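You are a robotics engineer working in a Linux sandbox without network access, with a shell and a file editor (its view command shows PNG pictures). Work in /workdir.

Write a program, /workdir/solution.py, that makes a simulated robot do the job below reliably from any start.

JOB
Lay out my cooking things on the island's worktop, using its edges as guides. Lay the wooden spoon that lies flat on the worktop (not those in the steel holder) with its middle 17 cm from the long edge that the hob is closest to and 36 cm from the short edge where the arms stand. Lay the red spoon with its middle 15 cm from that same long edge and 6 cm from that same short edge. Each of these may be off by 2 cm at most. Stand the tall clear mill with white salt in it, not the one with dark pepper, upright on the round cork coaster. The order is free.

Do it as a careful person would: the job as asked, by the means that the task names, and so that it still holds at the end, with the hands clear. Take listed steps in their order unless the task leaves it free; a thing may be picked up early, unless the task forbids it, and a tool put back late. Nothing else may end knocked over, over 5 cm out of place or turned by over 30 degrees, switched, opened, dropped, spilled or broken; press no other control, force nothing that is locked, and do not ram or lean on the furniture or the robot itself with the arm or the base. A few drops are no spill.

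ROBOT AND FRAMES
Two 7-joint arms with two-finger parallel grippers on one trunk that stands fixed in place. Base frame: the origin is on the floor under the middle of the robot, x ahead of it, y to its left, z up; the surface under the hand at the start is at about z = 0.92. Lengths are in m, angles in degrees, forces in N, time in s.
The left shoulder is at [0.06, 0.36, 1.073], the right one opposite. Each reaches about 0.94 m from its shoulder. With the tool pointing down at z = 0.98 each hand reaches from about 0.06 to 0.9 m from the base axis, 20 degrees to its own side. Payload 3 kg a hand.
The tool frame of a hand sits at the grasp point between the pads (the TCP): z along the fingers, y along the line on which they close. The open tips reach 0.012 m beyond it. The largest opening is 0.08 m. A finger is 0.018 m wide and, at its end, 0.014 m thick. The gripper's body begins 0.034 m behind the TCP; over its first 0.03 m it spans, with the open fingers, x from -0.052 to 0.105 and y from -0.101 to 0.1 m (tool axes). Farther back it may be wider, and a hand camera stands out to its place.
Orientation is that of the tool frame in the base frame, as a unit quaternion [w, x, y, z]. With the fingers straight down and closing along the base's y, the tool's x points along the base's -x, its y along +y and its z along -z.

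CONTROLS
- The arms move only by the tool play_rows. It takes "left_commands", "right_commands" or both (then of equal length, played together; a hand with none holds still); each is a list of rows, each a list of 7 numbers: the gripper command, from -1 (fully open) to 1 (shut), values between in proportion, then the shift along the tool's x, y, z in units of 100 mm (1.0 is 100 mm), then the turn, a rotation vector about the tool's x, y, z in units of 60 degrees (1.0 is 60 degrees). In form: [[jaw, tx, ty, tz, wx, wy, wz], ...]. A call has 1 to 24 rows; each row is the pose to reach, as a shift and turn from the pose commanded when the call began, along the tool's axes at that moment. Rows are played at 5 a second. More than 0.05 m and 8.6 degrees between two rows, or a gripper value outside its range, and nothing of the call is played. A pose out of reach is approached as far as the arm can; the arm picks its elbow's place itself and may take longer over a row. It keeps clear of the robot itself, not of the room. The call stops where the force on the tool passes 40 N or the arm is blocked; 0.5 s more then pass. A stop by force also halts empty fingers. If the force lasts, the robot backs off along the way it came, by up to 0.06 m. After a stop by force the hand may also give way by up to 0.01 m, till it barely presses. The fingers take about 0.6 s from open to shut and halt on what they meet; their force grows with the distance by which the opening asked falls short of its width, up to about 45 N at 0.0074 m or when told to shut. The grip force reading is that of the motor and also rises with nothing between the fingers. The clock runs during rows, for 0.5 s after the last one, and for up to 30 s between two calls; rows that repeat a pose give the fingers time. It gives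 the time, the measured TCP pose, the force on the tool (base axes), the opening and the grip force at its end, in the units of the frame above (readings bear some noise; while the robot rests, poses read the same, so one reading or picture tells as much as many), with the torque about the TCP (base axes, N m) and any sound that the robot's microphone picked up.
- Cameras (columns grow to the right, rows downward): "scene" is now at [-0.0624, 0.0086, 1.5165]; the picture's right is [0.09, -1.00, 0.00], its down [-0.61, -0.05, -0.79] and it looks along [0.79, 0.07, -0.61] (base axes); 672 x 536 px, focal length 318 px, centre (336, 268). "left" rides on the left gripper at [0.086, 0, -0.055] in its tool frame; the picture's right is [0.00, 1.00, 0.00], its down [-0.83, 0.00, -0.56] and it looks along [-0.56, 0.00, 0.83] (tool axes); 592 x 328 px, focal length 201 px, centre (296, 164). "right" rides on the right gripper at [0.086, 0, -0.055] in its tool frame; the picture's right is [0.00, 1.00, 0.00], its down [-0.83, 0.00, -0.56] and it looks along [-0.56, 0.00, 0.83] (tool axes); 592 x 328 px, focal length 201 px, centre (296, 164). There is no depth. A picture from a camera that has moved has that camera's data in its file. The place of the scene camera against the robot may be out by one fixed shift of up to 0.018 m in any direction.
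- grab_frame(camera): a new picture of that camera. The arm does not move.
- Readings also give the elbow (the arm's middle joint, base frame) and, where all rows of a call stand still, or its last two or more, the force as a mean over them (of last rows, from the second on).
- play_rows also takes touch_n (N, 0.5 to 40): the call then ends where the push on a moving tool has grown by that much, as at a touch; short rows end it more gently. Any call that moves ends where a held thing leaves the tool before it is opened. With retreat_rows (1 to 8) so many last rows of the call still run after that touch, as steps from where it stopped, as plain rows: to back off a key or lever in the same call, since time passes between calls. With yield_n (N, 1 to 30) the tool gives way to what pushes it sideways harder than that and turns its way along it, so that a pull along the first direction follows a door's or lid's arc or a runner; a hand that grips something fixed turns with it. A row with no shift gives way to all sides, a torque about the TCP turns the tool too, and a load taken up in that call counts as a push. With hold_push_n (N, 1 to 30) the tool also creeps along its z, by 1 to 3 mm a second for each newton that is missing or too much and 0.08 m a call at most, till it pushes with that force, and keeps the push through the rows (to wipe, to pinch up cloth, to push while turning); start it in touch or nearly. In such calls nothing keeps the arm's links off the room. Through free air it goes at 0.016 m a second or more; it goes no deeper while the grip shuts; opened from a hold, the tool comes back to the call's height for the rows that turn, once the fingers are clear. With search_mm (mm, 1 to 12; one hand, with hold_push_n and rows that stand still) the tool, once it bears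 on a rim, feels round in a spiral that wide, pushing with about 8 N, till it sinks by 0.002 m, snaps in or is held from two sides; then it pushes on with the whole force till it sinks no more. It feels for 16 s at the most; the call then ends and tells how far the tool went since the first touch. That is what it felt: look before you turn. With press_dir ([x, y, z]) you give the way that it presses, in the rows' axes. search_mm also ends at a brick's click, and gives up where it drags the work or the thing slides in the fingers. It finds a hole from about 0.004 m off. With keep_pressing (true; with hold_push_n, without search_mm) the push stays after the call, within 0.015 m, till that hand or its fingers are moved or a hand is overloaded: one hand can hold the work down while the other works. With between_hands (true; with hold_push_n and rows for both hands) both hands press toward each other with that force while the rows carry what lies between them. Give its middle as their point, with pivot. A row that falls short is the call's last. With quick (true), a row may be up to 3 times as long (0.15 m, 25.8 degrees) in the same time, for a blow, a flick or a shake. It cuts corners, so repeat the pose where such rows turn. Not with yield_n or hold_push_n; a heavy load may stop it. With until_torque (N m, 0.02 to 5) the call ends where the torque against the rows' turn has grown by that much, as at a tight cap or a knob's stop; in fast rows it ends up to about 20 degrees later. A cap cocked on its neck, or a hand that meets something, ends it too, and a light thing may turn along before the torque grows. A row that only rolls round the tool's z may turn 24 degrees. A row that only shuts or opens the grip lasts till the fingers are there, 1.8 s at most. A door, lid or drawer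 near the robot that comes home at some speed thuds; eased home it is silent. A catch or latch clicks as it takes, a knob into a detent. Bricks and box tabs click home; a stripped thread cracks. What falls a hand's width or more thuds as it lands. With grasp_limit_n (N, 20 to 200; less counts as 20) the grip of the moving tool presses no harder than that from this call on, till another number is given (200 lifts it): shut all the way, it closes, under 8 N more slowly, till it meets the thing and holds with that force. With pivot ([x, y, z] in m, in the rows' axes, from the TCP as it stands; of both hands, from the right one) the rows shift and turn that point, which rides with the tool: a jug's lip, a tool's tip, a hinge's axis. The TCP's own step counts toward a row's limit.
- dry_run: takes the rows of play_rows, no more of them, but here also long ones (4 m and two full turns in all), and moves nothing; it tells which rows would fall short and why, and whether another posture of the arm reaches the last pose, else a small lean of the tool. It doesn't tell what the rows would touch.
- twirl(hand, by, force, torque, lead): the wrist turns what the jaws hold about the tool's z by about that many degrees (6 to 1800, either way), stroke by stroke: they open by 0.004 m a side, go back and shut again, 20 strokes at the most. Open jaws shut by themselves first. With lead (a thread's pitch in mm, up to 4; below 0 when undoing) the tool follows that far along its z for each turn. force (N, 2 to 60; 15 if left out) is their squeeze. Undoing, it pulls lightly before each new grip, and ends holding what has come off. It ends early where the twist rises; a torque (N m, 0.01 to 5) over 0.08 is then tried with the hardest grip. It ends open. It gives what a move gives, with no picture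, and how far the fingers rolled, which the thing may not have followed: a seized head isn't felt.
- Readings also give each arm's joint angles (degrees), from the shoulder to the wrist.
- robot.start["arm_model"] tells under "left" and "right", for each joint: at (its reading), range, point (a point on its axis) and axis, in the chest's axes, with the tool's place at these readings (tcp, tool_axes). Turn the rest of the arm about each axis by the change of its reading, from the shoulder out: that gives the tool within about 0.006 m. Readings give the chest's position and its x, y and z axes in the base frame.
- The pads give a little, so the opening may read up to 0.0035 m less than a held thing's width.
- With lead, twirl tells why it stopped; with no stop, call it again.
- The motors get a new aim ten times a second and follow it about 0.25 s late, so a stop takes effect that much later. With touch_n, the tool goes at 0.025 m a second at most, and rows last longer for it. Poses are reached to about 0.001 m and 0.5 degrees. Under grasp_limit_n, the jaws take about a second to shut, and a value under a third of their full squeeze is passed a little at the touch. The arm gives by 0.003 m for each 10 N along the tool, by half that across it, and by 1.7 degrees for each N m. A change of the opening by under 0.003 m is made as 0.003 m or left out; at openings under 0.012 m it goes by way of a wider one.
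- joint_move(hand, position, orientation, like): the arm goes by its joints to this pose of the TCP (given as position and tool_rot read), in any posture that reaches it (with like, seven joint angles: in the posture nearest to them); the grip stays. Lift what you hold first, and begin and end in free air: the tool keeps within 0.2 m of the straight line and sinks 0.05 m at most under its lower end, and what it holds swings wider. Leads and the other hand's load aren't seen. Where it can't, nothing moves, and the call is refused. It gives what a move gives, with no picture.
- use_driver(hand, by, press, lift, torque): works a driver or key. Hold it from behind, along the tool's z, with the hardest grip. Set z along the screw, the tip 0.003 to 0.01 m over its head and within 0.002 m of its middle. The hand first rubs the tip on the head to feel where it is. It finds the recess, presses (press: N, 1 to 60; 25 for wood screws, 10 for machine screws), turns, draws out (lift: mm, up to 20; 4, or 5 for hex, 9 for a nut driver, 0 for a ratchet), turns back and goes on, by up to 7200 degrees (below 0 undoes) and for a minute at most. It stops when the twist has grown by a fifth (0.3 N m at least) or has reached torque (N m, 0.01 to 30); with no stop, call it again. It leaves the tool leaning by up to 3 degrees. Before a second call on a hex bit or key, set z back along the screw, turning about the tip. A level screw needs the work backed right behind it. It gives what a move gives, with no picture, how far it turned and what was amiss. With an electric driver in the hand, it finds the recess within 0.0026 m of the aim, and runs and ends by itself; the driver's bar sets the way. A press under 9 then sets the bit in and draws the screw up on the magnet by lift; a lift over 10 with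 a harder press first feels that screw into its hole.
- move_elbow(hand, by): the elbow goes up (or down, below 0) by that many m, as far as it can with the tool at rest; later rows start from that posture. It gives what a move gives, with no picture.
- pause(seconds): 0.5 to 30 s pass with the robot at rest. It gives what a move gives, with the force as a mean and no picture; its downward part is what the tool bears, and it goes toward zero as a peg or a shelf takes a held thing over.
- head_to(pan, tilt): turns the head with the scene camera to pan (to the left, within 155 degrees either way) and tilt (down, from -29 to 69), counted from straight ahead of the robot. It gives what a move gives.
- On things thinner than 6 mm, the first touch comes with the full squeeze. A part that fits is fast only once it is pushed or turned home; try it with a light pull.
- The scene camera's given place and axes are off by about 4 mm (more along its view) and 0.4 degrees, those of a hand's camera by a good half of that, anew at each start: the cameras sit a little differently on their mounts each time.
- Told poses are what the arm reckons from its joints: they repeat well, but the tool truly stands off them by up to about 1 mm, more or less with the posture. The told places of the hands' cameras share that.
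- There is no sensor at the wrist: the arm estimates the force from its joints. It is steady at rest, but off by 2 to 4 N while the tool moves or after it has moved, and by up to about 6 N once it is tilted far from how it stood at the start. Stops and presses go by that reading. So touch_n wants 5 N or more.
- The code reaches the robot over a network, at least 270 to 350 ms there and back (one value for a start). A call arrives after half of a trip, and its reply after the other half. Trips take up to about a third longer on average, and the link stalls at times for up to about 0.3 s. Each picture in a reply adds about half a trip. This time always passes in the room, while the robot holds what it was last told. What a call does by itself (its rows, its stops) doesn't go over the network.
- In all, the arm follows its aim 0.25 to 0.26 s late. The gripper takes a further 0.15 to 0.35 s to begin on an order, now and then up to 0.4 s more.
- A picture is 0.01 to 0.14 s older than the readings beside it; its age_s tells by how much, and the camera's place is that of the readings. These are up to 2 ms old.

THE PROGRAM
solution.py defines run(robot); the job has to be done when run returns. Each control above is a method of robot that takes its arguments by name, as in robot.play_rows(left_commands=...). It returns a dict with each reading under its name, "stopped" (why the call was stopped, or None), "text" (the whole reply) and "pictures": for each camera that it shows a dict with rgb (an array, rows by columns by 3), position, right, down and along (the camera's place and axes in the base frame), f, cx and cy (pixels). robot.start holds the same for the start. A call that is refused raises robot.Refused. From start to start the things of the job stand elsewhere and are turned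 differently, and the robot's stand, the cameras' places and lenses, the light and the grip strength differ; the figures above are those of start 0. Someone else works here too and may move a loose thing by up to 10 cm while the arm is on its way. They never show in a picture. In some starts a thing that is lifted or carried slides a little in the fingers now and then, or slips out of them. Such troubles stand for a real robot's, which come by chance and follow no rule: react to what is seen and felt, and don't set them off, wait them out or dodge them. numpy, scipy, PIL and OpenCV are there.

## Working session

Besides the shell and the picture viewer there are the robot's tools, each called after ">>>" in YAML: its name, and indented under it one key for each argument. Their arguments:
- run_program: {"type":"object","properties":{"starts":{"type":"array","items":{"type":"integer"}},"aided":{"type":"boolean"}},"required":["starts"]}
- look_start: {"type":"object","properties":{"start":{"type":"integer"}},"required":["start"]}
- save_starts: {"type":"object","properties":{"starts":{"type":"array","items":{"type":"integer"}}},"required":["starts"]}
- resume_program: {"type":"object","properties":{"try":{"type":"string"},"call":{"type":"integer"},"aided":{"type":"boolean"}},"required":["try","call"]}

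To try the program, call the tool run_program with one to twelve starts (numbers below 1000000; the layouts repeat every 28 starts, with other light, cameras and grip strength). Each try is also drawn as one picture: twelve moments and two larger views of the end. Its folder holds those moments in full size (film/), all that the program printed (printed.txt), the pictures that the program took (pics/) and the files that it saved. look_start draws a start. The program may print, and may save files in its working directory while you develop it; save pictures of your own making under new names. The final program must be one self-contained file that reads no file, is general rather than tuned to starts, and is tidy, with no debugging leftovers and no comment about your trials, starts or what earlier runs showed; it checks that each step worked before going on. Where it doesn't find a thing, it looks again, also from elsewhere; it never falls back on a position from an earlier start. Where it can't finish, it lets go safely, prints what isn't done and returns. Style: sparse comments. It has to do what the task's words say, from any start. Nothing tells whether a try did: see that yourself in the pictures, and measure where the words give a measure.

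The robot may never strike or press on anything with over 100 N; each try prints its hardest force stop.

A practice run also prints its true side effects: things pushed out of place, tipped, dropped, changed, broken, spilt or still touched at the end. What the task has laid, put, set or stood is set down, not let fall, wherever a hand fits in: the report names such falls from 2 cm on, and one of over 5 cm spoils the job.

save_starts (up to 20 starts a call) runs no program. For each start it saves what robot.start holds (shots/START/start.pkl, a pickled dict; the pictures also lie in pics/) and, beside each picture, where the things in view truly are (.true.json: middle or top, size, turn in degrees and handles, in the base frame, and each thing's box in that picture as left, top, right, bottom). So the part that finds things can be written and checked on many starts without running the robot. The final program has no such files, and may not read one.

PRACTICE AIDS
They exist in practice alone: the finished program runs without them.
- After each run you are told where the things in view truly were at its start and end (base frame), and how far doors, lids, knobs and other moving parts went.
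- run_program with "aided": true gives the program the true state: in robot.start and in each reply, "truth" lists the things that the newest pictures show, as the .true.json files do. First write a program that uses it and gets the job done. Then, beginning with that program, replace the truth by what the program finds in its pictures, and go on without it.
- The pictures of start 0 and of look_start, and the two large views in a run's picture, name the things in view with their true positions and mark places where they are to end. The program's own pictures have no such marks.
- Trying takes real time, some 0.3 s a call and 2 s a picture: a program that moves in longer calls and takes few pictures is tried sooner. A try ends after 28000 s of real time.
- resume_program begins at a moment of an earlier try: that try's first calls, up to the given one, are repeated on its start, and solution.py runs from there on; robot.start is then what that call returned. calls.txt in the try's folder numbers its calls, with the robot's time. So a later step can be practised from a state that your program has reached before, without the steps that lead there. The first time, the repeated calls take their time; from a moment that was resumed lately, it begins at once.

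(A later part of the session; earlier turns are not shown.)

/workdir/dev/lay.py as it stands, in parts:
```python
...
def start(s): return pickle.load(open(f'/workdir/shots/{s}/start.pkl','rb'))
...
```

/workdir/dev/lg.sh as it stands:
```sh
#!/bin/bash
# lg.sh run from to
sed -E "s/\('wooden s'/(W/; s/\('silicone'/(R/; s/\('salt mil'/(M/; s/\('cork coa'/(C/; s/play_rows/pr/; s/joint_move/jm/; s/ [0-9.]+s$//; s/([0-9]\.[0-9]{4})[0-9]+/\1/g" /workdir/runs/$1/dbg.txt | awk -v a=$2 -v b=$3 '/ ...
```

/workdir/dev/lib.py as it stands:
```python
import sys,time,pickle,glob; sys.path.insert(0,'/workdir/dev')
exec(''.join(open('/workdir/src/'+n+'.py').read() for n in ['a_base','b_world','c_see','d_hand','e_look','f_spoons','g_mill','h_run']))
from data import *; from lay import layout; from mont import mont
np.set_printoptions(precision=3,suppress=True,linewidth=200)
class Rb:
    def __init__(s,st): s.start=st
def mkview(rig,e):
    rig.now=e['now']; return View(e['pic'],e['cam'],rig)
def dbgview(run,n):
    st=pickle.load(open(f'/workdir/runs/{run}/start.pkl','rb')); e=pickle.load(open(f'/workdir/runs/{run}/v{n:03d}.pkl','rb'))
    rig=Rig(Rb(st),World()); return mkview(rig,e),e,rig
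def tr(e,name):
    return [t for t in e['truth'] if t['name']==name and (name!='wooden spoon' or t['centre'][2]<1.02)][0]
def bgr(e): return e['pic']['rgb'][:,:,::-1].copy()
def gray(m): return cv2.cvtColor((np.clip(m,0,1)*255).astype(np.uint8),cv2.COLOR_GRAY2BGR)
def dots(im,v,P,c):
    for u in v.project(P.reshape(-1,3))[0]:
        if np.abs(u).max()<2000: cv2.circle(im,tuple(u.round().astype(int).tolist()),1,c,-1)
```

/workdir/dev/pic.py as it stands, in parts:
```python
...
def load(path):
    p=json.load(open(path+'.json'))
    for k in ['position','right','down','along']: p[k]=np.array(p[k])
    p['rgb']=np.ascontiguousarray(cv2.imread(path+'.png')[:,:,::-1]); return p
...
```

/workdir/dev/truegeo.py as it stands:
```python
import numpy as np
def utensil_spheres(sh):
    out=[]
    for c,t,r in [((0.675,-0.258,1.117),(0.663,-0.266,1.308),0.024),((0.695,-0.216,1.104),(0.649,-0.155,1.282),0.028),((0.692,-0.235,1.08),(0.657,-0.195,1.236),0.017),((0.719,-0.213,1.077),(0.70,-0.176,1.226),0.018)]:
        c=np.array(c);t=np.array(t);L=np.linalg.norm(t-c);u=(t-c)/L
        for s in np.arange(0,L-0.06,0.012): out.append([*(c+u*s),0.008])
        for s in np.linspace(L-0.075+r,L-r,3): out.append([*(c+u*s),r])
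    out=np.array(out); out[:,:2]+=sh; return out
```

```bash
cd /workdir && dev/lg.sh 016_start2029 18 50 200 | grep -v ' pic '; echo; dev/lg.sh 016_start2029 62 97 200 | grep -v ' pic '
```

```text
18 jm left t 42.2 [0.6488, 0.1592, 1.0227] w 0.08 F [-0.6, 0.5, 0.5] q [20, 15, -2, 106, 0, 59, -71] 
  find_spoon ['wooden', 0.45] -> [0.6484, 0.1151, 1.5677] 
  sight ['wooden'] -> 0.0008 
20 pr left t 44.8 [0.6486, 0.1591, 0.9683] w 0.0322 F [-1.1, 0.7, 0.5] q [22, 19, -4, 109, 2, 52, -73] 
  find_spoon ['wooden', 0.45] -> [0.6486, 0.1178, 1.5733] 
  sight ['wooden'] -> 0.0008 
22 pr left t 46.6 [0.6486, 0.1602, 0.9539] w 0.0322 F [-0.5, -0.2, 0.5] q [22, 20, -4, 110, 2, 50, -72] 
23 pr left t 48.7 [0.6485, 0.1596, 0.9332] w 0.0322 F [-0.3, -0.4, 1.4] q [22, 22, -4, 110, 2, 48, -72] 
24 pr left t 50.6 [0.6485, 0.1596, 0.9335] w 0.0111 F [-0.2, -0.4, 1.8] q [22, 22, -4, 110, 2, 48, -72] 
25 pr left t 52.1 [0.6479, 0.1589, 0.9628] w 0.0111 F [-1.2, 0.2, 0.2] q [22, 19, -4, 109, 1, 52, -72] 
26 pr left t 55.0 [0.7086, 0.3224, 0.9619] w 0.0111 F [0.4, -1.5, -2.1] q [10, 24, -7, 103, 4, 53, -89] 
  slide ['wooden'] -> 0.0 
28 pr left t 57.1 [0.7093, 0.3227, 0.9492] w 0.0111 F [-1.0, 0.8, 0.0] q [9, 25, -7, 102, 4, 53, -90] 
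29 pr left t 59.5 [0.7092, 0.3218, 0.9334] w 0.0111 F [-0.9, 0.8, 3.7] q [9, 26, -7, 103, 4, 51, -89] 
30 pr left t 60.5 [0.7093, 0.3218, 0.9334] w 0.0111 F [-0.1, 0.3, 2.4] q [9, 26, -7, 103, 4, 51, -89] 
31 pr left t 62.4 [0.7096, 0.3219, 0.9321] w 0.032 F [0.2, -0.6, 3.5] q [9, 26, -7, 103, 4, 51, -89] 
32 pr left t 64.3 [0.7091, 0.3218, 1.0221] w 0.032 F [-1.1, -0.9, 0.3] q [9, 20, -6, 99, 2, 61, -88] 
33 pr left t 65.8 [0.7092, 0.3217, 1.022] w 0.0798 F [-1.1, -1.0, 0.3] q [9, 20, -6, 99, 2, 61, -88] 
34 jm left t 69.0 [0.418, 0.2074, 1.3087] w 0.0798 F [0.7, -0.1, -0.9] q [32, -45, -2, 133, -18, 66, -146] 
  find_edges [] -> [[0.3505, 0.4479], [[-0.0006, -1.0], [1.0, -0.0085]]] 
  spot_coaster [] -> True [0.3852, -0.2598]
  find_spoon ['wooden'] -> [0.7112, 0.277, 1.5617] 
  find_spoon ['red'] -> [0.4186, 0.2184, 1.5682] 
  miss ['wooden'] -> 0.0023 
  miss ['red'] -> 0.08 
  next_move [] -> ['red', [0.4092, 0.2978, 1.5623]] 
  plan ['red'] -> [[0.3643, -0.4615, -0.037, 2.6705, -0.0206, 0.9324, -1.23], [0.4139, 0.2581, 1.5653], [0.02, -0.0, -0.0, 1.0, 0.0058]] 
36 jm left t 73.1 [0.4191, 0.2386, 1.0233] w 0.0798 F [1.1, 0.1, 1.6] q [21, -26, -2, 153, -1, 54, -71] 
  find_spoon ['red', 0.45] -> [0.4174, 0.2183, 1.568] 
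  sight ['red'] -> 0.0012 
38 pr left t 76.0 [0.4173, 0.2383, 0.968] w 0.0315 F [0.0, -1.0, 0.9] q [21, -21, -2, 158, -1, 43, -70] 
  find_spoon ['red', 0.45] -> [0.4171, 0.2164, 1.5611] 
  sight ['red'] -> 0.001 
40 pr left t 77.9 [0.4171, 0.2386, 0.9532] w 0.0315 F [0.0, -0.3, 0.4] q [21, -18, -2, 158, -1, 41, -71] 
41 pr left t 80.0 [0.4178, 0.2383, 0.9338] w 0.0315 F [-0.9, -0.7, 1.1] q [21, -16, -2, 159, -1, 37, -71] 
42 pr left t 81.9 [0.4176, 0.2385, 0.9331] w 0.0111 F [-1.3, 0.1, 0.8] q [21, -16, -2, 159, -1, 36, -71] 
43 pr left t 83.6 [0.417, 0.2375, 0.9634] w 0.0111 F [-1.3, -0.1, -1.3] q [21, -20, -2, 158, -1, 43, -70] 
44 pr left t 85.6 [0.4095, 0.3182, 0.9629] w 0.0111 F [-0.4, -1.1, -0.1] q [15, -25, -9, 162, -5, 43, -80] 
  slide ['red'] -> -0.0 
46 pr left t 87.7 [0.4088, 0.3179, 0.9481] w 0.0111 F [-0.7, -0.1, 1.4] q [15, -23, -9, 163, -5, 40, -80] 
47 pr left t 89.8 [0.4104, 0.3179, 0.9328] w 0.0111 F [-2.6, 0.1, 4.2] q [15, -20, -9, 163, -5, 37, -80] 
48 pr left t 90.9 [0.4104, 0.3179, 0.9328] w 0.0111 F [-1.7, -0.3, 1.2] q [15, -20, -9, 163, -5, 37, -80] 
49 pr left t 92.8 [0.4104, 0.3179, 0.9328] w 0.0321 F [-1.4, -0.4, 0.6] q [15, -20, -9, 163, -5, 37, -80] 
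50 pr left t 94.6 [0.4097, 0.318, 1.0229] w 0.0321 F [0.0, -0.2, -0.8] q [15, -32, -8, 157, -5, 55, -80] 

62 pr right t 117.0 [0.7486, -0.3687, 1.1349] w 0.08 F [-2.9, -3.5, 2.0] q [2, 36, -29, 86, 98, 110, 61] 
  find_post [] -> [[0.7558, -0.3152], [0.8955]] 
  find_post [] -> [[0.756, -0.3163], [0.9131, 0.9301, 0.9499, 0.8937, 0.8937]] 
  mill_in_place [] -> True 
64 pr right t 120.3 [0.7555, -0.3198, 1.1348] w 0.08 F [-4.3, -2.3, 1.3] q [6, 34, -27, 89, 98, 105, 60] 
65 pr right t 122.6 [0.7558, -0.3194, 1.135] w 0.0523 F [-3.6, -2.1, 2.5] q [6, 34, -27, 89, 98, 104, 60] 
66 pr right t 124.5 [0.7483, -0.3199, 1.154] w 0.0523 F [-1.8, -1.6, -4.3] q [6, 32, -27, 90, 97, 105, 62] 
  see_hold [] -> [[0.7473, -0.3186, 0.9409], ['View', 'View', 'View']] [0.2148, 0.0]
  spot_coaster [] -> True [0.3819, -0.2634]
  best_ways [-0.0] -> [[[0.0864, -2.9318, 0.0983, -0.0049, 0.0059, 0.0041, 2.1266, 0.3306]], [2.3896]] 
70 pr right t 131.8 [0.664, -0.3374, 1.1547] w 0.0523 F [-2.2, 0.5, -3.0] q [5, 22, -28, 103, 88, 111, 56] 
  see_hold [] -> [[0.6619, -0.3372, 0.9411], ['View', 'View', 'View']] [0.2148, 0.0]
  spot_coaster [] -> True [0.3819, -0.2634]
74 pr right t 139.5 [0.5535, -0.3262, 1.1551] w 0.0523 F [-0.4, -0.9, -2.9] q [6, 16, -30, 110, 72, 125, 48] 
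  see_hold [] -> [[0.5516, -0.3302, 0.938], ['View', 'View', 'View']] [0.2148, 0.0]
  spot_coaster [] -> True [0.3819, -0.2635]
78 pr right t 146.6 [0.4536, -0.3224, 1.1547] w 0.0523 F [-2.0, -0.1, -4.2] q [7, 8, -28, 117, 54, 133, 39] 
  see_hold [] -> [[0.4494, -0.3237, 0.938], ['View', 'View', 'View']] [0.2148, 0.0]
  spot_coaster [] -> True [0.3817, -0.2636]
82 pr right t 153.5 [0.3858, -0.2623, 1.1552] w 0.0523 F [-3.8, -0.6, -2.2] q [10, -7, -25, 135, 55, 123, 42] 
  see_hold [] -> [[0.381, -0.2631, 0.9385], ['View', 'View', 'View']] [0.2148, 0.0]
  spot_coaster [] -> True [0.3818, -0.2643]
86 pr right t 159.3 [0.386, -0.2622, 1.1413] w 0.0523 F [-4.8, 0.1, -1.2] q [10, -5, -25, 135, 54, 122, 40] stopped in row 12 (right hand): the force on the tool changed by as much as was asked; the c
87 pr right t 161.6 [0.386, -0.2622, 1.1412] w 0.08 F [-4.7, -1.2, 2.8] q [10, -5, -25, 135, 54, 123, 40] 
88 pr right t 164.9 [0.4536, -0.3718, 1.1413] w 0.08 F [-2.6, 1.2, 0.5] q [2, 14, -30, 113, 50, 138, 33] 
  find_post [0.006] -> [[0.3797, -0.2613], [0.909, 0.9389, 0.6156]] 
  spot_coaster [] -> True [0.3838, -0.2617]
  stands_on_coaster [] -> True 
92 jm left t 172.9 [0.4175, 0.2076, 1.3083] w 0.0796 F [0.8, 0.1, -0.3] q [38, -46, -6, 133, -22, 67, -142] 
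  find_edges [] -> [[0.3499, 0.4483], [[-0.0025, -1.0], [1.0, -0.0052]]] 
  spot_coaster [] -> True [0.3838, -0.2617]
  find_spoon ['wooden'] -> [0.7114, 0.2771, 1.5647] 
  find_spoon ['red'] -> [0.4128, 0.2988, 1.557] 
  miss ['wooden'] -> 0.0024 
  miss ['red'] -> 0.0038 
  find_post [0.006] -> [[0.3846, -0.2608], [0.6359, 0.773, 0.7625]] 
  spot_coaster [] -> True [0.3851, -0.2623]
  stands_on_coaster [] -> True 
97 jm right t 179.1 [0.2998, -0.6604, 1.1799] w 0.08 F [-1.5, 1.6, 0.6] q [-34, -33, -14, 134, -8, 79, -44] 
```

```bash
cd /workdir && dev/lg.sh 016_start2035 75 156 180 | grep -v ' pic ' | grep -v spot_coaster | grep -v find_coaster
```

```text
75 pr left t 136.9 [0.3527, 0.319, 1.0238] w 0.0797 F [-0.1, -0.4, -1.9] q [-2, -46, 10, 165, 8, 60, -89] 
76 jm left t 139.5 [0.3621, 0.2093, 1.3092] w 0.0797 F [0.0, -0.3, -1.2] q [28, -54, 4, 138, -12, 69, -148] 
  find_edges [] -> [[0.2937, 0.4508], [[-0.0046, -1.0], [1.0, -0.0066]]] 
  find_spoon ['wooden'] -> [0.65, 0.2818, 1.5651] 
  find_spoon ['red'] -> [0.3508, 0.305, 1.564] 
  miss ['wooden'] -> 0.0037 
  miss ['red'] -> 0.0049 
  find_post [] -> [[0.9036, -0.1688], [0.9332]] 
  find_post [] -> [[0.9023, -0.1707], [0.9203, 0.9438, 0.7197, 0.9322, 0.9322]] 
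  mill_in_place [] -> True 
79 jm left t 147.1 [0.4541, 0.0458, 1.1822] w 0.0797 F [0.5, 3.2, -1.1] q [28, -16, -11, 141, 94, 76, 54] 
  best_ways [0.0] -> ['arr(12, 8)', 'arr(12,)'] 
  plan [] -> [1.2007, 1.2585, 0.0, [-0.6627, 0.844, 0.7768, 1.1591, 1.0893, 1.2114, 1.3311]] 
82 jm right t 151.9 [0.7505, -0.3934, 1.1515] w 0.08 F [-3.8, 0.6, -1.8] q [-22, 26, 4, 88, 76, 88, 71] 
83 jm right t 154.1 [0.849, -0.3349, 1.2008] w 0.08 F [-4.3, 2.2, -2.8] q [-38, 48, 44, 66, 63, 70, 76] 
  find_post [] -> [[0.9035, -0.1716], [0.8247]] 
  find_post [] -> [[0.9031, -0.1715], [0.936, 0.7161, 0.9269, 0.8336, 0.8336]] 
  mill_in_place [] -> True 
85 pr right t 157.0 [0.8715, -0.2703, 1.2001] w 0.08 F [-3.4, 0.3, -1.9] q [-30, 51, 44, 62, 63, 64, 77] 
  find_post [] -> [[0.9036, -0.1709], [0.8747]] 
  find_post [] -> [[0.9033, -0.1716], [0.7131, 0.9225, 0.8304, 0.8761, 0.8761]] 
  mill_in_place [] -> True 
87 pr right t 159.5 [0.887, -0.2217, 1.2012] w 0.08 F [-3.8, -0.7, -1.3] q [-23, 54, 43, 56, 62, 61, 80] 
  find_post [] -> [[0.9036, -0.1703], [0.7556]] 
  find_post [] -> [[0.9035, -0.1707], [0.9305, 0.8273, 0.8811, 0.7612, 0.7612]] 
  mill_in_place [] -> True 
89 pr right t 162.6 [0.9032, -0.1738, 1.2004] w 0.08 F [-4.1, 0.1, -1.0] q [-15, 60, 41, 45, 58, 60, 84] 
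90 pr right t 164.7 [0.9029, -0.1734, 1.2009] w 0.0528 F [-3.8, -0.3, -1.1] q [-15, 59, 41, 45, 58, 59, 84] 
91 pr right t 166.6 [0.8951, -0.175, 1.219] w 0.0528 F [-3.0, 2.5, -7.0] q [-17, 56, 42, 50, 60, 58, 83] 
  see_hold [] -> [[0.8975, -0.176, 0.9358], ['View', 'View', 'View']] [0.2804, 0.0]
  best_ways [-0.0] -> [[[0.1484, -2.0032, 0.1373, 0.01, -0.0591, -0.1389, 2.1374, 0.0798]], [3.4724]] 
95 pr right t 172.7 [0.8638, -0.243, 1.2205] w 0.0528 F [-1.6, 2.2, -6.5] q [-28, 51, 43, 59, 62, 67, 80] 
  see_hold [] -> [[0.8674, -0.2422, 0.9396], ['View', 'View', 'View']] [0.2804, 0.0]
99 pr right t 178.5 [0.8334, -0.3093, 1.2207] w 0.0528 F [-3.0, 1.1, -5.8] q [-35, 49, 43, 62, 61, 77, 80] 
  see_hold [] -> [[0.8356, -0.3123, 0.9328], ['View', 'View', 'View']] [0.2879, -0.0]
103 pr right t 182.1 [0.8339, -0.3098, 1.2279] w 0.0528 F [-3.4, 0.0, -7.8] q [-35, 49, 43, 61, 61, 77, 80] 
  see_hold [] -> [[0.8365, -0.3112, 0.9403], ['View', 'View', 'View']] [0.2879, -0.0]
  best_ways [0.0] -> [[[0.1465, -2.9164, 0.2522, 0.0233, -0.0139, -0.1, 2.2903, 0.1292]], [2.6356]] 
107 pr right t 188.4 [0.7628, -0.3266, 1.228] w 0.0528 F [-2.2, 2.4, -6.7] q [-45, 40, 45, 76, 63, 87, 76] 
  see_hold [] -> [[0.7595, -0.3302, 0.942], ['View', 'View', 'View']] [0.2879, -0.0]
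111 pr right t 194.4 [0.6919, -0.3416, 1.2282] w 0.0528 F [-1.4, 1.6, -7.4] q [-54, 33, 48, 87, 63, 96, 71] 
  see_hold [] -> [[0.6947, -0.3486, 0.9477], ['View', 'View', 'View']] [0.2807, -0.0339]
115 pr right t 197.9 [0.6917, -0.342, 1.2203] w 0.0528 F [-3.7, 1.7, -7.0] q [-54, 34, 48, 88, 64, 96, 70] 
  see_hold [] -> [[0.6937, -0.3444, 0.9379], ['View', 'View', 'View']] [0.2807, -0.0339]
  best_ways [0.0339] -> [[[0.029, -2.2006, 0.039, 0.012, 0.0008, -0.0209, 2.2788, 0.1921]], [2.0281]] 
119 pr right t 202.9 [0.6752, -0.3655, 1.2205] w 0.0528 F [-2.3, 2.5, -7.3] q [-57, 34, 48, 88, 62, 101, 70] 
  see_hold [] -> [[0.6779, -0.3636, 0.9381], ['View', 'View', 'View']] [0.2807, -0.0339]
123 pr right t 209.0 [0.6011, -0.3378, 1.2205] w 0.0528 F [-2.0, 1.1, -6.1] q [-58, 31, 50, 92, 57, 115, 67] 
  see_hold [] -> [[0.6012, -0.3406, 0.9357], ['View', 'View', 'View']] [0.2807, -0.0339]
127 pr right t 215.9 [0.504, -0.3116, 1.2209] w 0.0528 F [-0.8, 0.4, -6.3] q [-62, 24, 55, 101, 51, 128, 61] 
  see_hold [] -> [[0.5004, -0.3136, 0.9372], ['View', 'View', 'View']] [0.2807, -0.0339]
131 pr right t 222.4 [0.4358, -0.251, 1.2205] w 0.0528 F [-1.3, -0.1, -7.0] q [-68, 4, 58, 117, 59, 132, 51] 
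  see_hold [] -> [[0.4279, -0.2507, 0.9367], ['View', 'View', 'View']] [0.2807, -0.0339]
135 pr right t 227.5 [0.4359, -0.2506, 1.2076] w 0.0528 F [-1.3, 1.0, -4.9] q [-67, 5, 58, 118, 58, 131, 50] stopped in row 12 (right hand): the force on the tool changed by as muc
136 pr right t 229.5 [0.4359, -0.2506, 1.2076] w 0.0797 F [-1.1, 0.8, -1.1] q [-67, 6, 58, 118, 58, 131, 50] 
137 pr right t 232.7 [0.5204, -0.3492, 1.2078] w 0.0797 F [-2.2, 1.6, -2.2] q [-60, 30, 51, 95, 48, 131, 62] 
  find_post [0.006] -> [[0.427, -0.2396], [0.8777, 0.2586, 0.9171]] 
  stands_on_coaster [] -> False 
  find_post [] -> [[0.4254, -0.2509], [0.849, 0.9729, 0.1957]] 
144 jm left t 238.1 [0.4575, 0.0453, 1.1817] w 0.0797 F [-0.3, 3.0, -0.7] q [28, -15, -11, 140, 94, 76, 54] 
  find_post [0.006] -> [[0.4273, -0.2405], [0.8714, 0.252, 0.9215]] 
  stands_on_coaster [] -> True 
150 jm left t 246.9 [0.3621, 0.2101, 1.3086] w 0.0797 F [-0.6, -0.2, -2.6] q [40, -54, -2, 137, -22, 72, -140] 
  find_edges [] -> [[0.2944, 0.4499], [[-0.0034, -1.0], [1.0, -0.0076]]] 
  find_spoon ['wooden'] -> [0.6497, 0.2812, 1.5642] 
  find_spoon ['red'] -> [0.3512, 0.3044, 1.5599] 
  miss ['wooden'] -> 0.0041 
  miss ['red'] -> 0.0051 
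  find_post [0.006] -> [[0.4227, -0.2488], [0.679, 0.9871, 0.3179]] 
  stands_on_coaster [] -> True 
155 jm right t 252.1 [0.4626, -0.4911, 1.1145] w 0.0797 F [-0.7, 1.5, -1.8] q [-59, -1, 28, 114, 25, 104, 4] 
156 jm right t 254.4 [0.2997, -0.6601, 1.1803] w 0.0797 F [0.5, 0.7, -1.0] q [-57, -32, 5, 134, 3, 78, -54] 
```

```bash
cd /workdir && python3 - <<'E'
import json,glob,numpy as np
from PIL import Image, ImageDraw
def tool(j):
    r,d,a=(np.array(j[k]) for k in('right','down','along'))
    C=np.array([[0,1,0],[-.828,0,-.561],[-.561,0,.828]])
    R=np.array([r,d,a]).T@C
    return np.array(j['position'])-R@[.086,0,-.055],R
for run in ('015_start2029','015_start2035'):
  print(run)
  for f in sorted(glob.glob(f'runs/{run}/pics/*_right.json')):
    p,R=tool(json.load(open(f)))
    print(f[-14:-5],p.round(4),'pitch',np.degrees(np.arcsin(R[2,2])).round(1),'yaw',np.degrees(np.arctan2(R[1,2],R[0,2])).round(0))
fs=sorted(glob.glob('runs/015_start2029/pics/*_left.png'))
fs=[f for f in fs if int(f[-12:-9])>=85][:9]
W=Image.new('RGB',(592*3,328*3))
for i,f in enumerate(fs):
    im=Image.open(f).convert('RGB'); ImageDraw.Draw(im).text((5,5),f[-12:],fill='yellow'); W.paste(im,(592*(i%3),328*(i//3)))
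W.save('m2029.png')
E
```

```text
015_start2029
000_right [ 0.4746 -0.1054  1.3156] pitch nan yaw 103.0
008_right [ 0.6463 -0.5434  1.2761] pitch 2.8 yaw 61.0
069_right [ 0.6459 -0.5435  1.2762] pitch 2.8 yaw 61.0
075_right [ 0.7262 -0.4845  1.1342] pitch -0.0 yaw 80.0
078_right [ 0.7393 -0.4141  1.134 ] pitch -0.0 yaw 80.0
080_right [ 0.7466 -0.3661  1.1353] pitch -0.0 yaw 80.0
087_right [ 0.7491 -0.3169  1.1531] pitch -0.1 yaw 80.0
092_right [ 0.6634 -0.3454  1.1543] pitch -0.0 yaw 90.0
096_right [ 0.5549 -0.3362  1.154 ] pitch 0.0 yaw 108.0
100_right [ 0.555  -0.3366  1.1562] pitch 2.9 yaw 108.0
104_right [ 0.5402 -0.3456  1.1572] pitch 2.9 yaw 109.0
108_right [ 0.5182 -0.3289  1.1561] pitch 3.0 yaw 113.0
112_right [ 0.4649 -0.3031  1.1567] pitch 2.8 yaw 120.0
116_right [ 0.3891 -0.2635  1.1568] pitch 2.8 yaw 120.0
123_right [ 0.4539 -0.3756  1.1405] pitch 2.8 yaw 120.0
128_right [ 0.4542 -0.3753  1.1405] pitch 2.8 yaw 120.0
015_start2035
000_right [ 0.5418 -0.1692  1.2221] pitch nan yaw -6.0
007_right [ 0.5868 -0.5446  1.2759] pitch 2.9 yaw 62.0
090_right [ 0.5868 -0.5445  1.2759] pitch 2.8 yaw 62.0
096_right [ 0.8472 -0.3337  1.2023] pitch 0.0 yaw 72.0
098_right [ 0.8696 -0.2681  1.2018] pitch 0.1 yaw 71.0
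101_right [ 0.8861 -0.221   1.2014] pitch -0.1 yaw 72.0
107_right [ 0.8947 -0.1744  1.2209] pitch -0.2 yaw 72.0
111_right [ 0.8952 -0.1737  1.2305] pitch -0.2 yaw 72.0
115_right [ 0.8602 -0.2462  1.2311] pitch -0.1 yaw 73.0
119_right [ 0.86   -0.2467  1.2452] pitch -0.1 yaw 73.0
123_right [ 0.8599 -0.2463  1.2368] pitch -0.1 yaw 73.0
127_right [ 0.8601 -0.2471  1.2438] pitch -4.3 yaw 73.0
131_right [ 0.8595 -0.2467  1.2292] pitch -0.3 yaw 73.0
135_right [ 0.8599 -0.2468  1.2378] pitch -0.3 yaw 73.0
139_right [ 0.8598 -0.2471  1.2512] pitch 0.2 yaw 73.0
143_right [ 0.8602 -0.2466  1.2507] pitch -4.2 yaw 73.0
147_right [ 0.8603 -0.2469  1.2356] pitch 1.5 yaw 73.0
151_right [ 0.86   -0.2471  1.252 ] pitch -0.1 yaw 73.0
155_right [ 0.86   -0.2469  1.2436] pitch -3.6 yaw 73.0
159_right [ 0.8602 -0.2464  1.2265] pitch -0.3 yaw 73.0
163_right [ 0.8603 -0.2469  1.2352] pitch 2.1 yaw 73.0
167_right [ 0.8603 -0.2467  1.2249] pitch 0.0 yaw 73.0
171_right [ 0.8146 -0.305   1.2251] pitch -0.2 yaw 76.0
175_right [ 0.8149 -0.3053  1.2335] pitch -0.2 yaw 76.0
179_right [ 0.7411 -0.3359  1.2329] pitch -0.0 yaw 78.0
183_right [ 0.7412 -0.3359  1.2251] pitch -0.0 yaw 78.0
187_right [ 0.6592 -0.36    1.2243] pitch -0.3 yaw 84.0
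191_right [ 0.5517 -0.3438  1.2244] pitch -0.3 yaw 103.0
195_right [ 0.5511 -0.3438  1.2252] pitch 3.4 yaw 103.0
199_right [ 0.5505 -0.3464  1.2256] pitch 3.4 yaw 102.0
203_right [ 0.5266 -0.3407  1.2255] pitch 3.0 yaw 103.0
207_right [ 0.5057 -0.305   1.2259] pitch 3.1 yaw 110.0
211_right [ 0.4352 -0.2573  1.2259] pitch 3.1 yaw 110.0
217_right [ 0.4786 -0.3795  1.2095] pitch 3.2 yaw 110.0
222_right [ 0.4786 -0.3795  1.2095] pitch 3.2 yaw 110.0<stdin>:12: RuntimeWarning: invalid value encountered in arcsin
```

View /workdir/m2029.png

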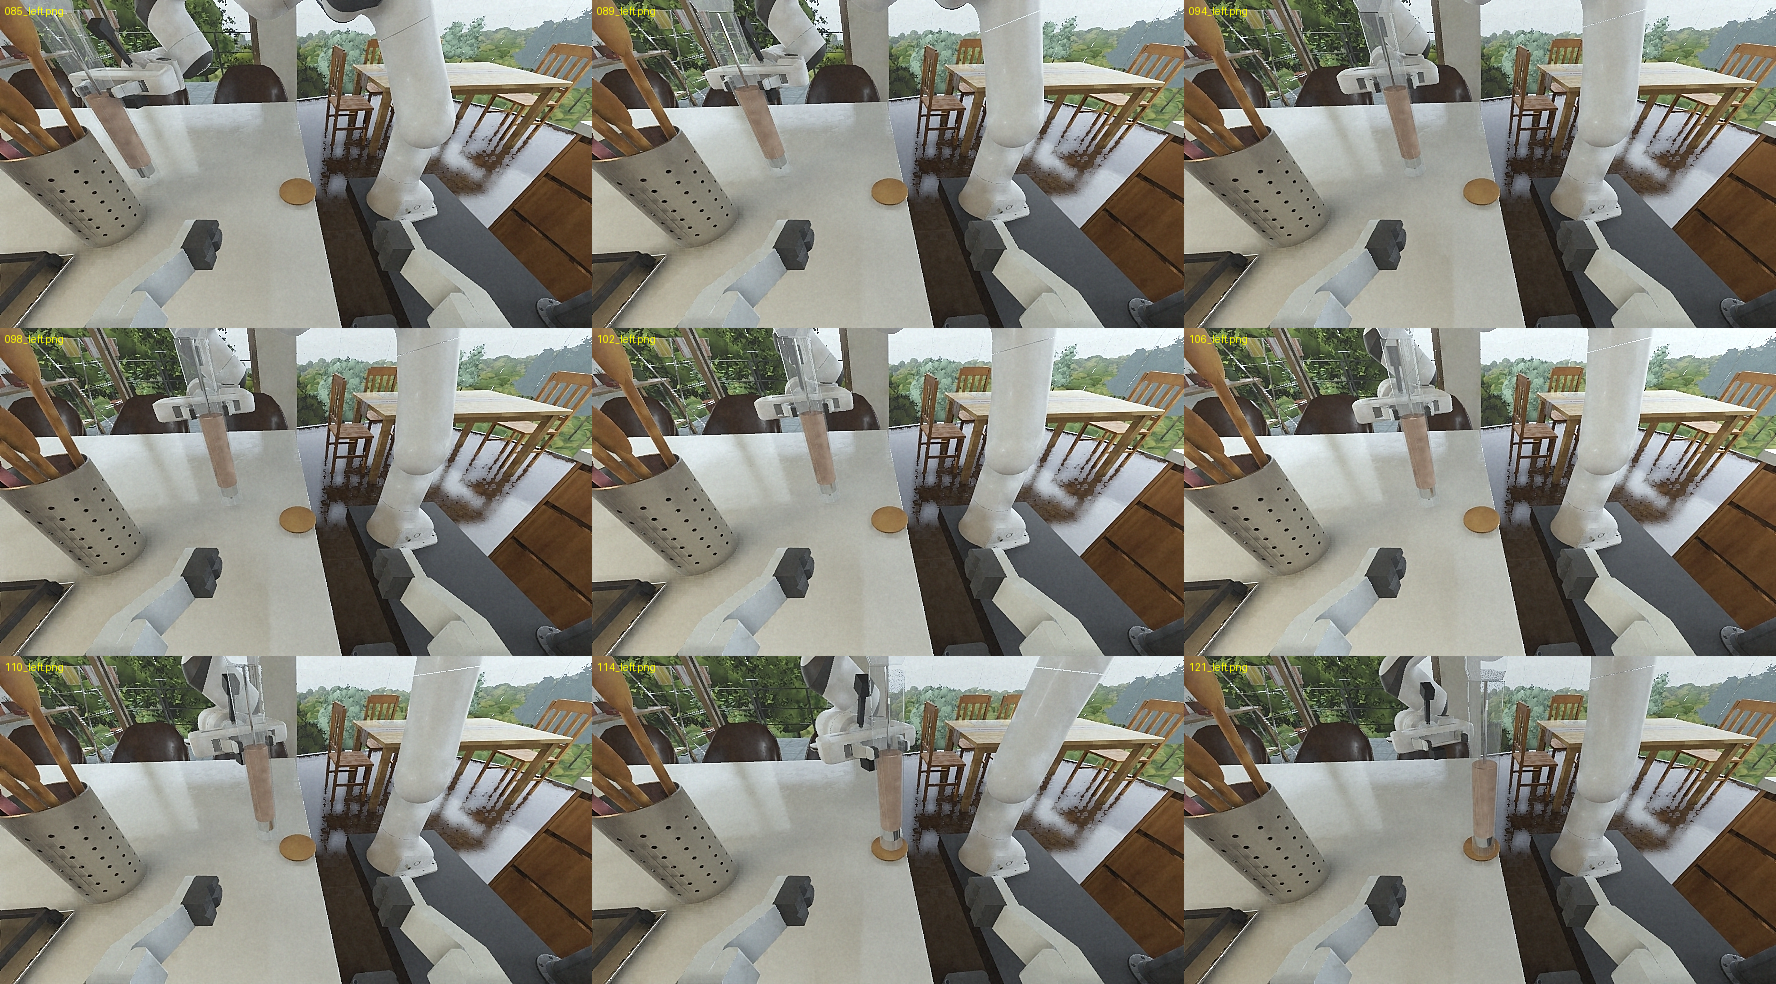

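```bash
cd /workdir && cat > solution.py <<'E'
def run(robot):
    print(robot.start["text"][:900])
    print({k: robot.start[k] for k in ("stopped", "left_position", "left_tool_rot", "left_force", "left_grip_width", "left_joint angles")})
    for camera in ("left", "scene"):
        robot.grab_frame(camera=camera)
E
```

```text
(no output)
```

>>> resume_program:
  try: "015_start2029"
  call: 31
  aided: true

```text
start 2029: the program ran to its end; ended at 64 s after 2 calls; force stops 1, the hardest at 40 N; side effects: none; picture: runs/017_start2029/film.png
truly, at the start (base frame, m): wooden spoon middle [0.646, 0.118, 0.927], turned 90.0 degrees; island far end top [0.55, 0.08, 0.92], turned 90.0 degrees; silicone spoon middle [0.416, 0.221, 0.927], turned 90.0 degrees; salt mill middle [0.757, -0.313, 1.085], turned 125.0 degrees; cork coaster middle [0.384, -0.259, 0.923], turned -180.0 degrees; wooden spoon middle [0.725, -0.208, 1.117], turned -153.0 degrees; wooden spoon middle [0.745, -0.166, 1.104], turned 129.0 degrees; wooden spoon middle [0.742, -0.185, 1.08], turned 131.0 degrees; salt mill top middle [0.757, -0.313, 1.277], turned to 0.0 degrees (shut 0.0, open 360.0); silicone spatula middle [0.769, -0.163, 1.077], turned 121.0 degrees; utensil holder middle [0.765, -0.195, 1.02], turned 90.0 degrees
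truly, at the end (base frame, m): wooden spoon middle [0.709, 0.282, 0.927], turned 90.0 degrees; island far end top [0.55, 0.08, 0.92], turned 90.0 degrees; silicone spoon middle [0.416, 0.221, 0.927], turned 90.0 degrees; salt mill middle [0.757, -0.313, 1.085], turned 125.0 degrees; cork coaster middle [0.384, -0.259, 0.923], turned -180.0 degrees; right front burner cap middle [0.942, 0.217, 0.949], turned -180.0 degrees; salt mill top middle [0.757, -0.313, 1.277], turned to 0.0 degrees (shut 0.0, open 360.0); right hob grate middle [0.942, 0.102, 0.949], turned -180.0 degrees; wooden spoon middle [0.725, -0.208, 1.117], turned -153.0 degrees; right back burner cap middle [0.942, -0.008, 0.949], turned 180.0 degrees; wooden spoon middle [0.742, -0.185, 1.08], turned 131.0 degrees; wooden spoon middle [0.745, -0.166, 1.104], turned 129.0 degrees; silicone spatula middle [0.769, -0.163, 1.077], turned 121.0 degrees
truly, parts that move: salt mill top turns from 0 (shut) to 360 (open) degrees: 0 at the start, 0 to 0 on the way, 0 at the end; right front burner knob turns from 0 (shut) to 160 (open) degrees: 0 at the start, 0 to 0 on the way, 0 at the end
t: 63.0
left_position: [0.7089, 0.3231, 0.9323]
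left_tool_rot: [-0.001, 0.71, 0.705, 0.001]
left_force: [0.1, -0.2, 0.4]
left_mean force: [-0.14, -0.55, 4.05]
left_torque: [0.05, 0.14, 0.07]
left_grip_width: 0.0261
left_grip_force: 0.1
left_joint angles: [9.7, 26.3, -7.1, 103.4, 3.9, 50.5, -89.6]
left_elbow: [0.272, 0.334, 1.32]
right_position: [0.6453, -0.5451, 1.2769]
right_tool_rot: [-0.368, 0.593, 0.352, 0.623]
right_force: [-1.1, -1.2, 1.1]
right_mean force: [-0.81, -1.17, 0.96]
right_torque: [-0.26, 0.12, 0.04]
right_grip_width: 0.08
right_grip_force: 0.0
right_joint angles: [-7.4, 13.1, -34.9, 101.1, 94.7, 105.8, 68.1]
right_elbow: [0.19, -0.4248, 1.365]
left joints allow a turn about the tool's z of: [130.0, -230.0]
chest position: [0.0, -0.0, 1.0732]
chest axes: [[1.0, 0.0, 0.0], [0.0, 1.0, 0.0], [0.0, 0.0, 1.0]]
head pan, tilt: [-5.0, 36.0]
stops so far: 1, the hardest at 40 N

{'stopped': 'stopped in row 1 (left hand): the force on the tool passed its limit at 40 N (the readings are from after the stop); the commanded pose is now the measured one', 'left_position': [0.7089, 0.3231, 0.9323], 'left_tool_rot': [-0.001, 0.71, 0.705, 0.001], 'left_force': [0.1, -0.2, 0.4], 'left_grip_width': 0.0261, 'left_joint angles': [9.7, 26.3, -7.1, 103.4, 3.9, 50.5, -89.6]}
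```

```bash
cd /workdir && cp dev/final_014.py solution.py; ls runs | tail -3
```

```text
016_start2029
016_start2035
017_start2029
```

```bash
cd /workdir && ls dev && cat dev/replay.py | head -80 && ls runs | awk -F_ '{print $1}' | sort | uniq -c && python3 - <<'E'
import pickle
d=pickle.load(open('/workdir/runs/016_start2035/v097.pkl','rb'))
print(d['cam'],[t for t in d['truth'] if 'mill' in t['name']])
E
```

```text
body.py
build.sh
col.py
col2.py
data.py
debug_tail.py
e1.py
ev.py
ev2.py
ev3.py
events.py
explib.py
fake.py
feas.py
final_014.py
fmap.py
hooks_tail.py
kin.py
lay.py
lg.sh
lib.py
mkut.py
mont.py
p1.py
p2.py
pic.py
replay.py
show.py
src_008
survey_job.py
t1.py
t2.py
t3.py
t4.py
t5.py
truegeo.py
ut.pkl
exec(open('/workdir/dev/lib.py').read())
import os
from truegeo import utensil_spheres
def surveyed(run):
    """world as after the survey, from the run's first pictures"""
    files=sorted(glob.glob(f'/workdir/runs/{run}/v*.pkl')); es=[pickle.load(open(f,'rb')) for f in files[:7]]
    st=pickle.load(open(f'/workdir/runs/{run}/start.pkl','rb')); rig=Rig(Rb(st),World()); sc=Scout(rig); it=iter(es)
    def picture(camera):
        e=next(it); assert e['cam']==camera; rig.now=e['now']; return View(e['pic'],camera,rig)
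    rig.picture=picture; rig.call=lambda *a,**k:None; sc.arms_aside=lambda:None; rig.left.go=rig.right.go=lambda *a:None
    sc.survey(); T=layout(int(run.split('start')[1])%28); w=rig.world
    w.coaster=T['cork coaster'][:2].copy(); w.corner=T['shift']+[0.3,0.4]
    return rig,sc,T,es
def draw(w,T,n=210):
    u=w.utensils; S=utensil_spheres(T['shift']); ims=[]; k=n/0.36
    for a,b in ((1,0),(1,2),(0,2)):
        im=np.full((n,n,3),255,np.uint8); c=u.cells[u.filled]; o=np.array([*w.holder,TOP+0.28])
        f=lambda p:(int(n/2+(p[a]-o[a])*k*(-1 if a==1 else 1)),int(n/2-(p[b]-o[b])*k))
        for p in c: cv2.circle(im,f(p),2,(150,150,150),-1)
        for s in S: cv2.circle(im,f(s),int(s[3]*k),(0,0,255),1)
        ims.append(im)
    return mont(ims,3)
      1 003
      1 004
     12 005
      1 006
      8 007
      5 008
     12 009
      8 010
      4 011
     12 012
     12 013
     12 014
     12 015
      2 016
      1 017
scene [{'name': 'salt mill', 'centre': [0.864, -0.241, 1.105], 'size': [0.054, 0.055, 0.33], 'yaw': -65.0, 'tilt': 0, 'foot_top_z': [0.94, 1.27]}, {'name': 'salt mill top', 'centre': [0.865, -0.241, 1.297], 'handles': [[0.865, -0.241, 1.3]], 'moves': 'turns', 'axis': [0.0, 0.0, -1.0], 'pivot': [0.865, -0.241, 1.29], 'now': 0.1, 'shut_open': [0.0, 360.0]}, {'name': 'pepper mill top', 'centre': [1.205, -0.175, 1.277], 'handles': [[1.205, -0.175, 1.279]], 'moves': 'turns', 'axis': [0.0, 0.0, -1.0], 'pivot': [1.205, -0.175, 1.269], 'now': 0.0, 'shut_open': [0.0, 360.0]}, {'name': 'pepper mill', 'centre': [1.205, -0.175, 1.085], 'size': [0.054, 0.055, 0.33], 'yaw': 90.0, 'tilt': 0, 'foot_top_z': [0.92, 1.25]}]
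```

```bash
cd /workdir && python3 - <<'E'
import glob
from PIL import Image, ImageDraw
fs=sorted(glob.glob('runs/015_start2035/pics/*.png'))
fs=[f for f in fs if 112<=int(f.split('/')[-1][:3])<=128][:12]
print(fs)
W=Image.new('RGB',(592*3,328*2))
for i,f in enumerate(fs[:6]):
    im=Image.open(f).convert('RGB')
    if 'scene' in f: im=im.crop((280,90,576,254)).resize((592,328),Image.LANCZOS)
    ImageDraw.Draw(im).text((5,5),f[-13:],fill='yellow'); W.paste(im,(592*(i%3),328*(i//3)))
W.save('m2035.png')
E
```

```text
['runs/015_start2035/pics/113_left.png', 'runs/015_start2035/pics/114_scene.png', 'runs/015_start2035/pics/115_right.png', 'runs/015_start2035/pics/117_left.png', 'runs/015_start2035/pics/118_scene.png', 'runs/015_start2035/pics/119_right.png', 'runs/015_start2035/pics/121_left.png', 'runs/015_start2035/pics/122_scene.png', 'runs/015_start2035/pics/123_right.png', 'runs/015_start2035/pics/125_left.png', 'runs/015_start2035/pics/126_scene.png', 'runs/015_start2035/pics/127_right.png']
```

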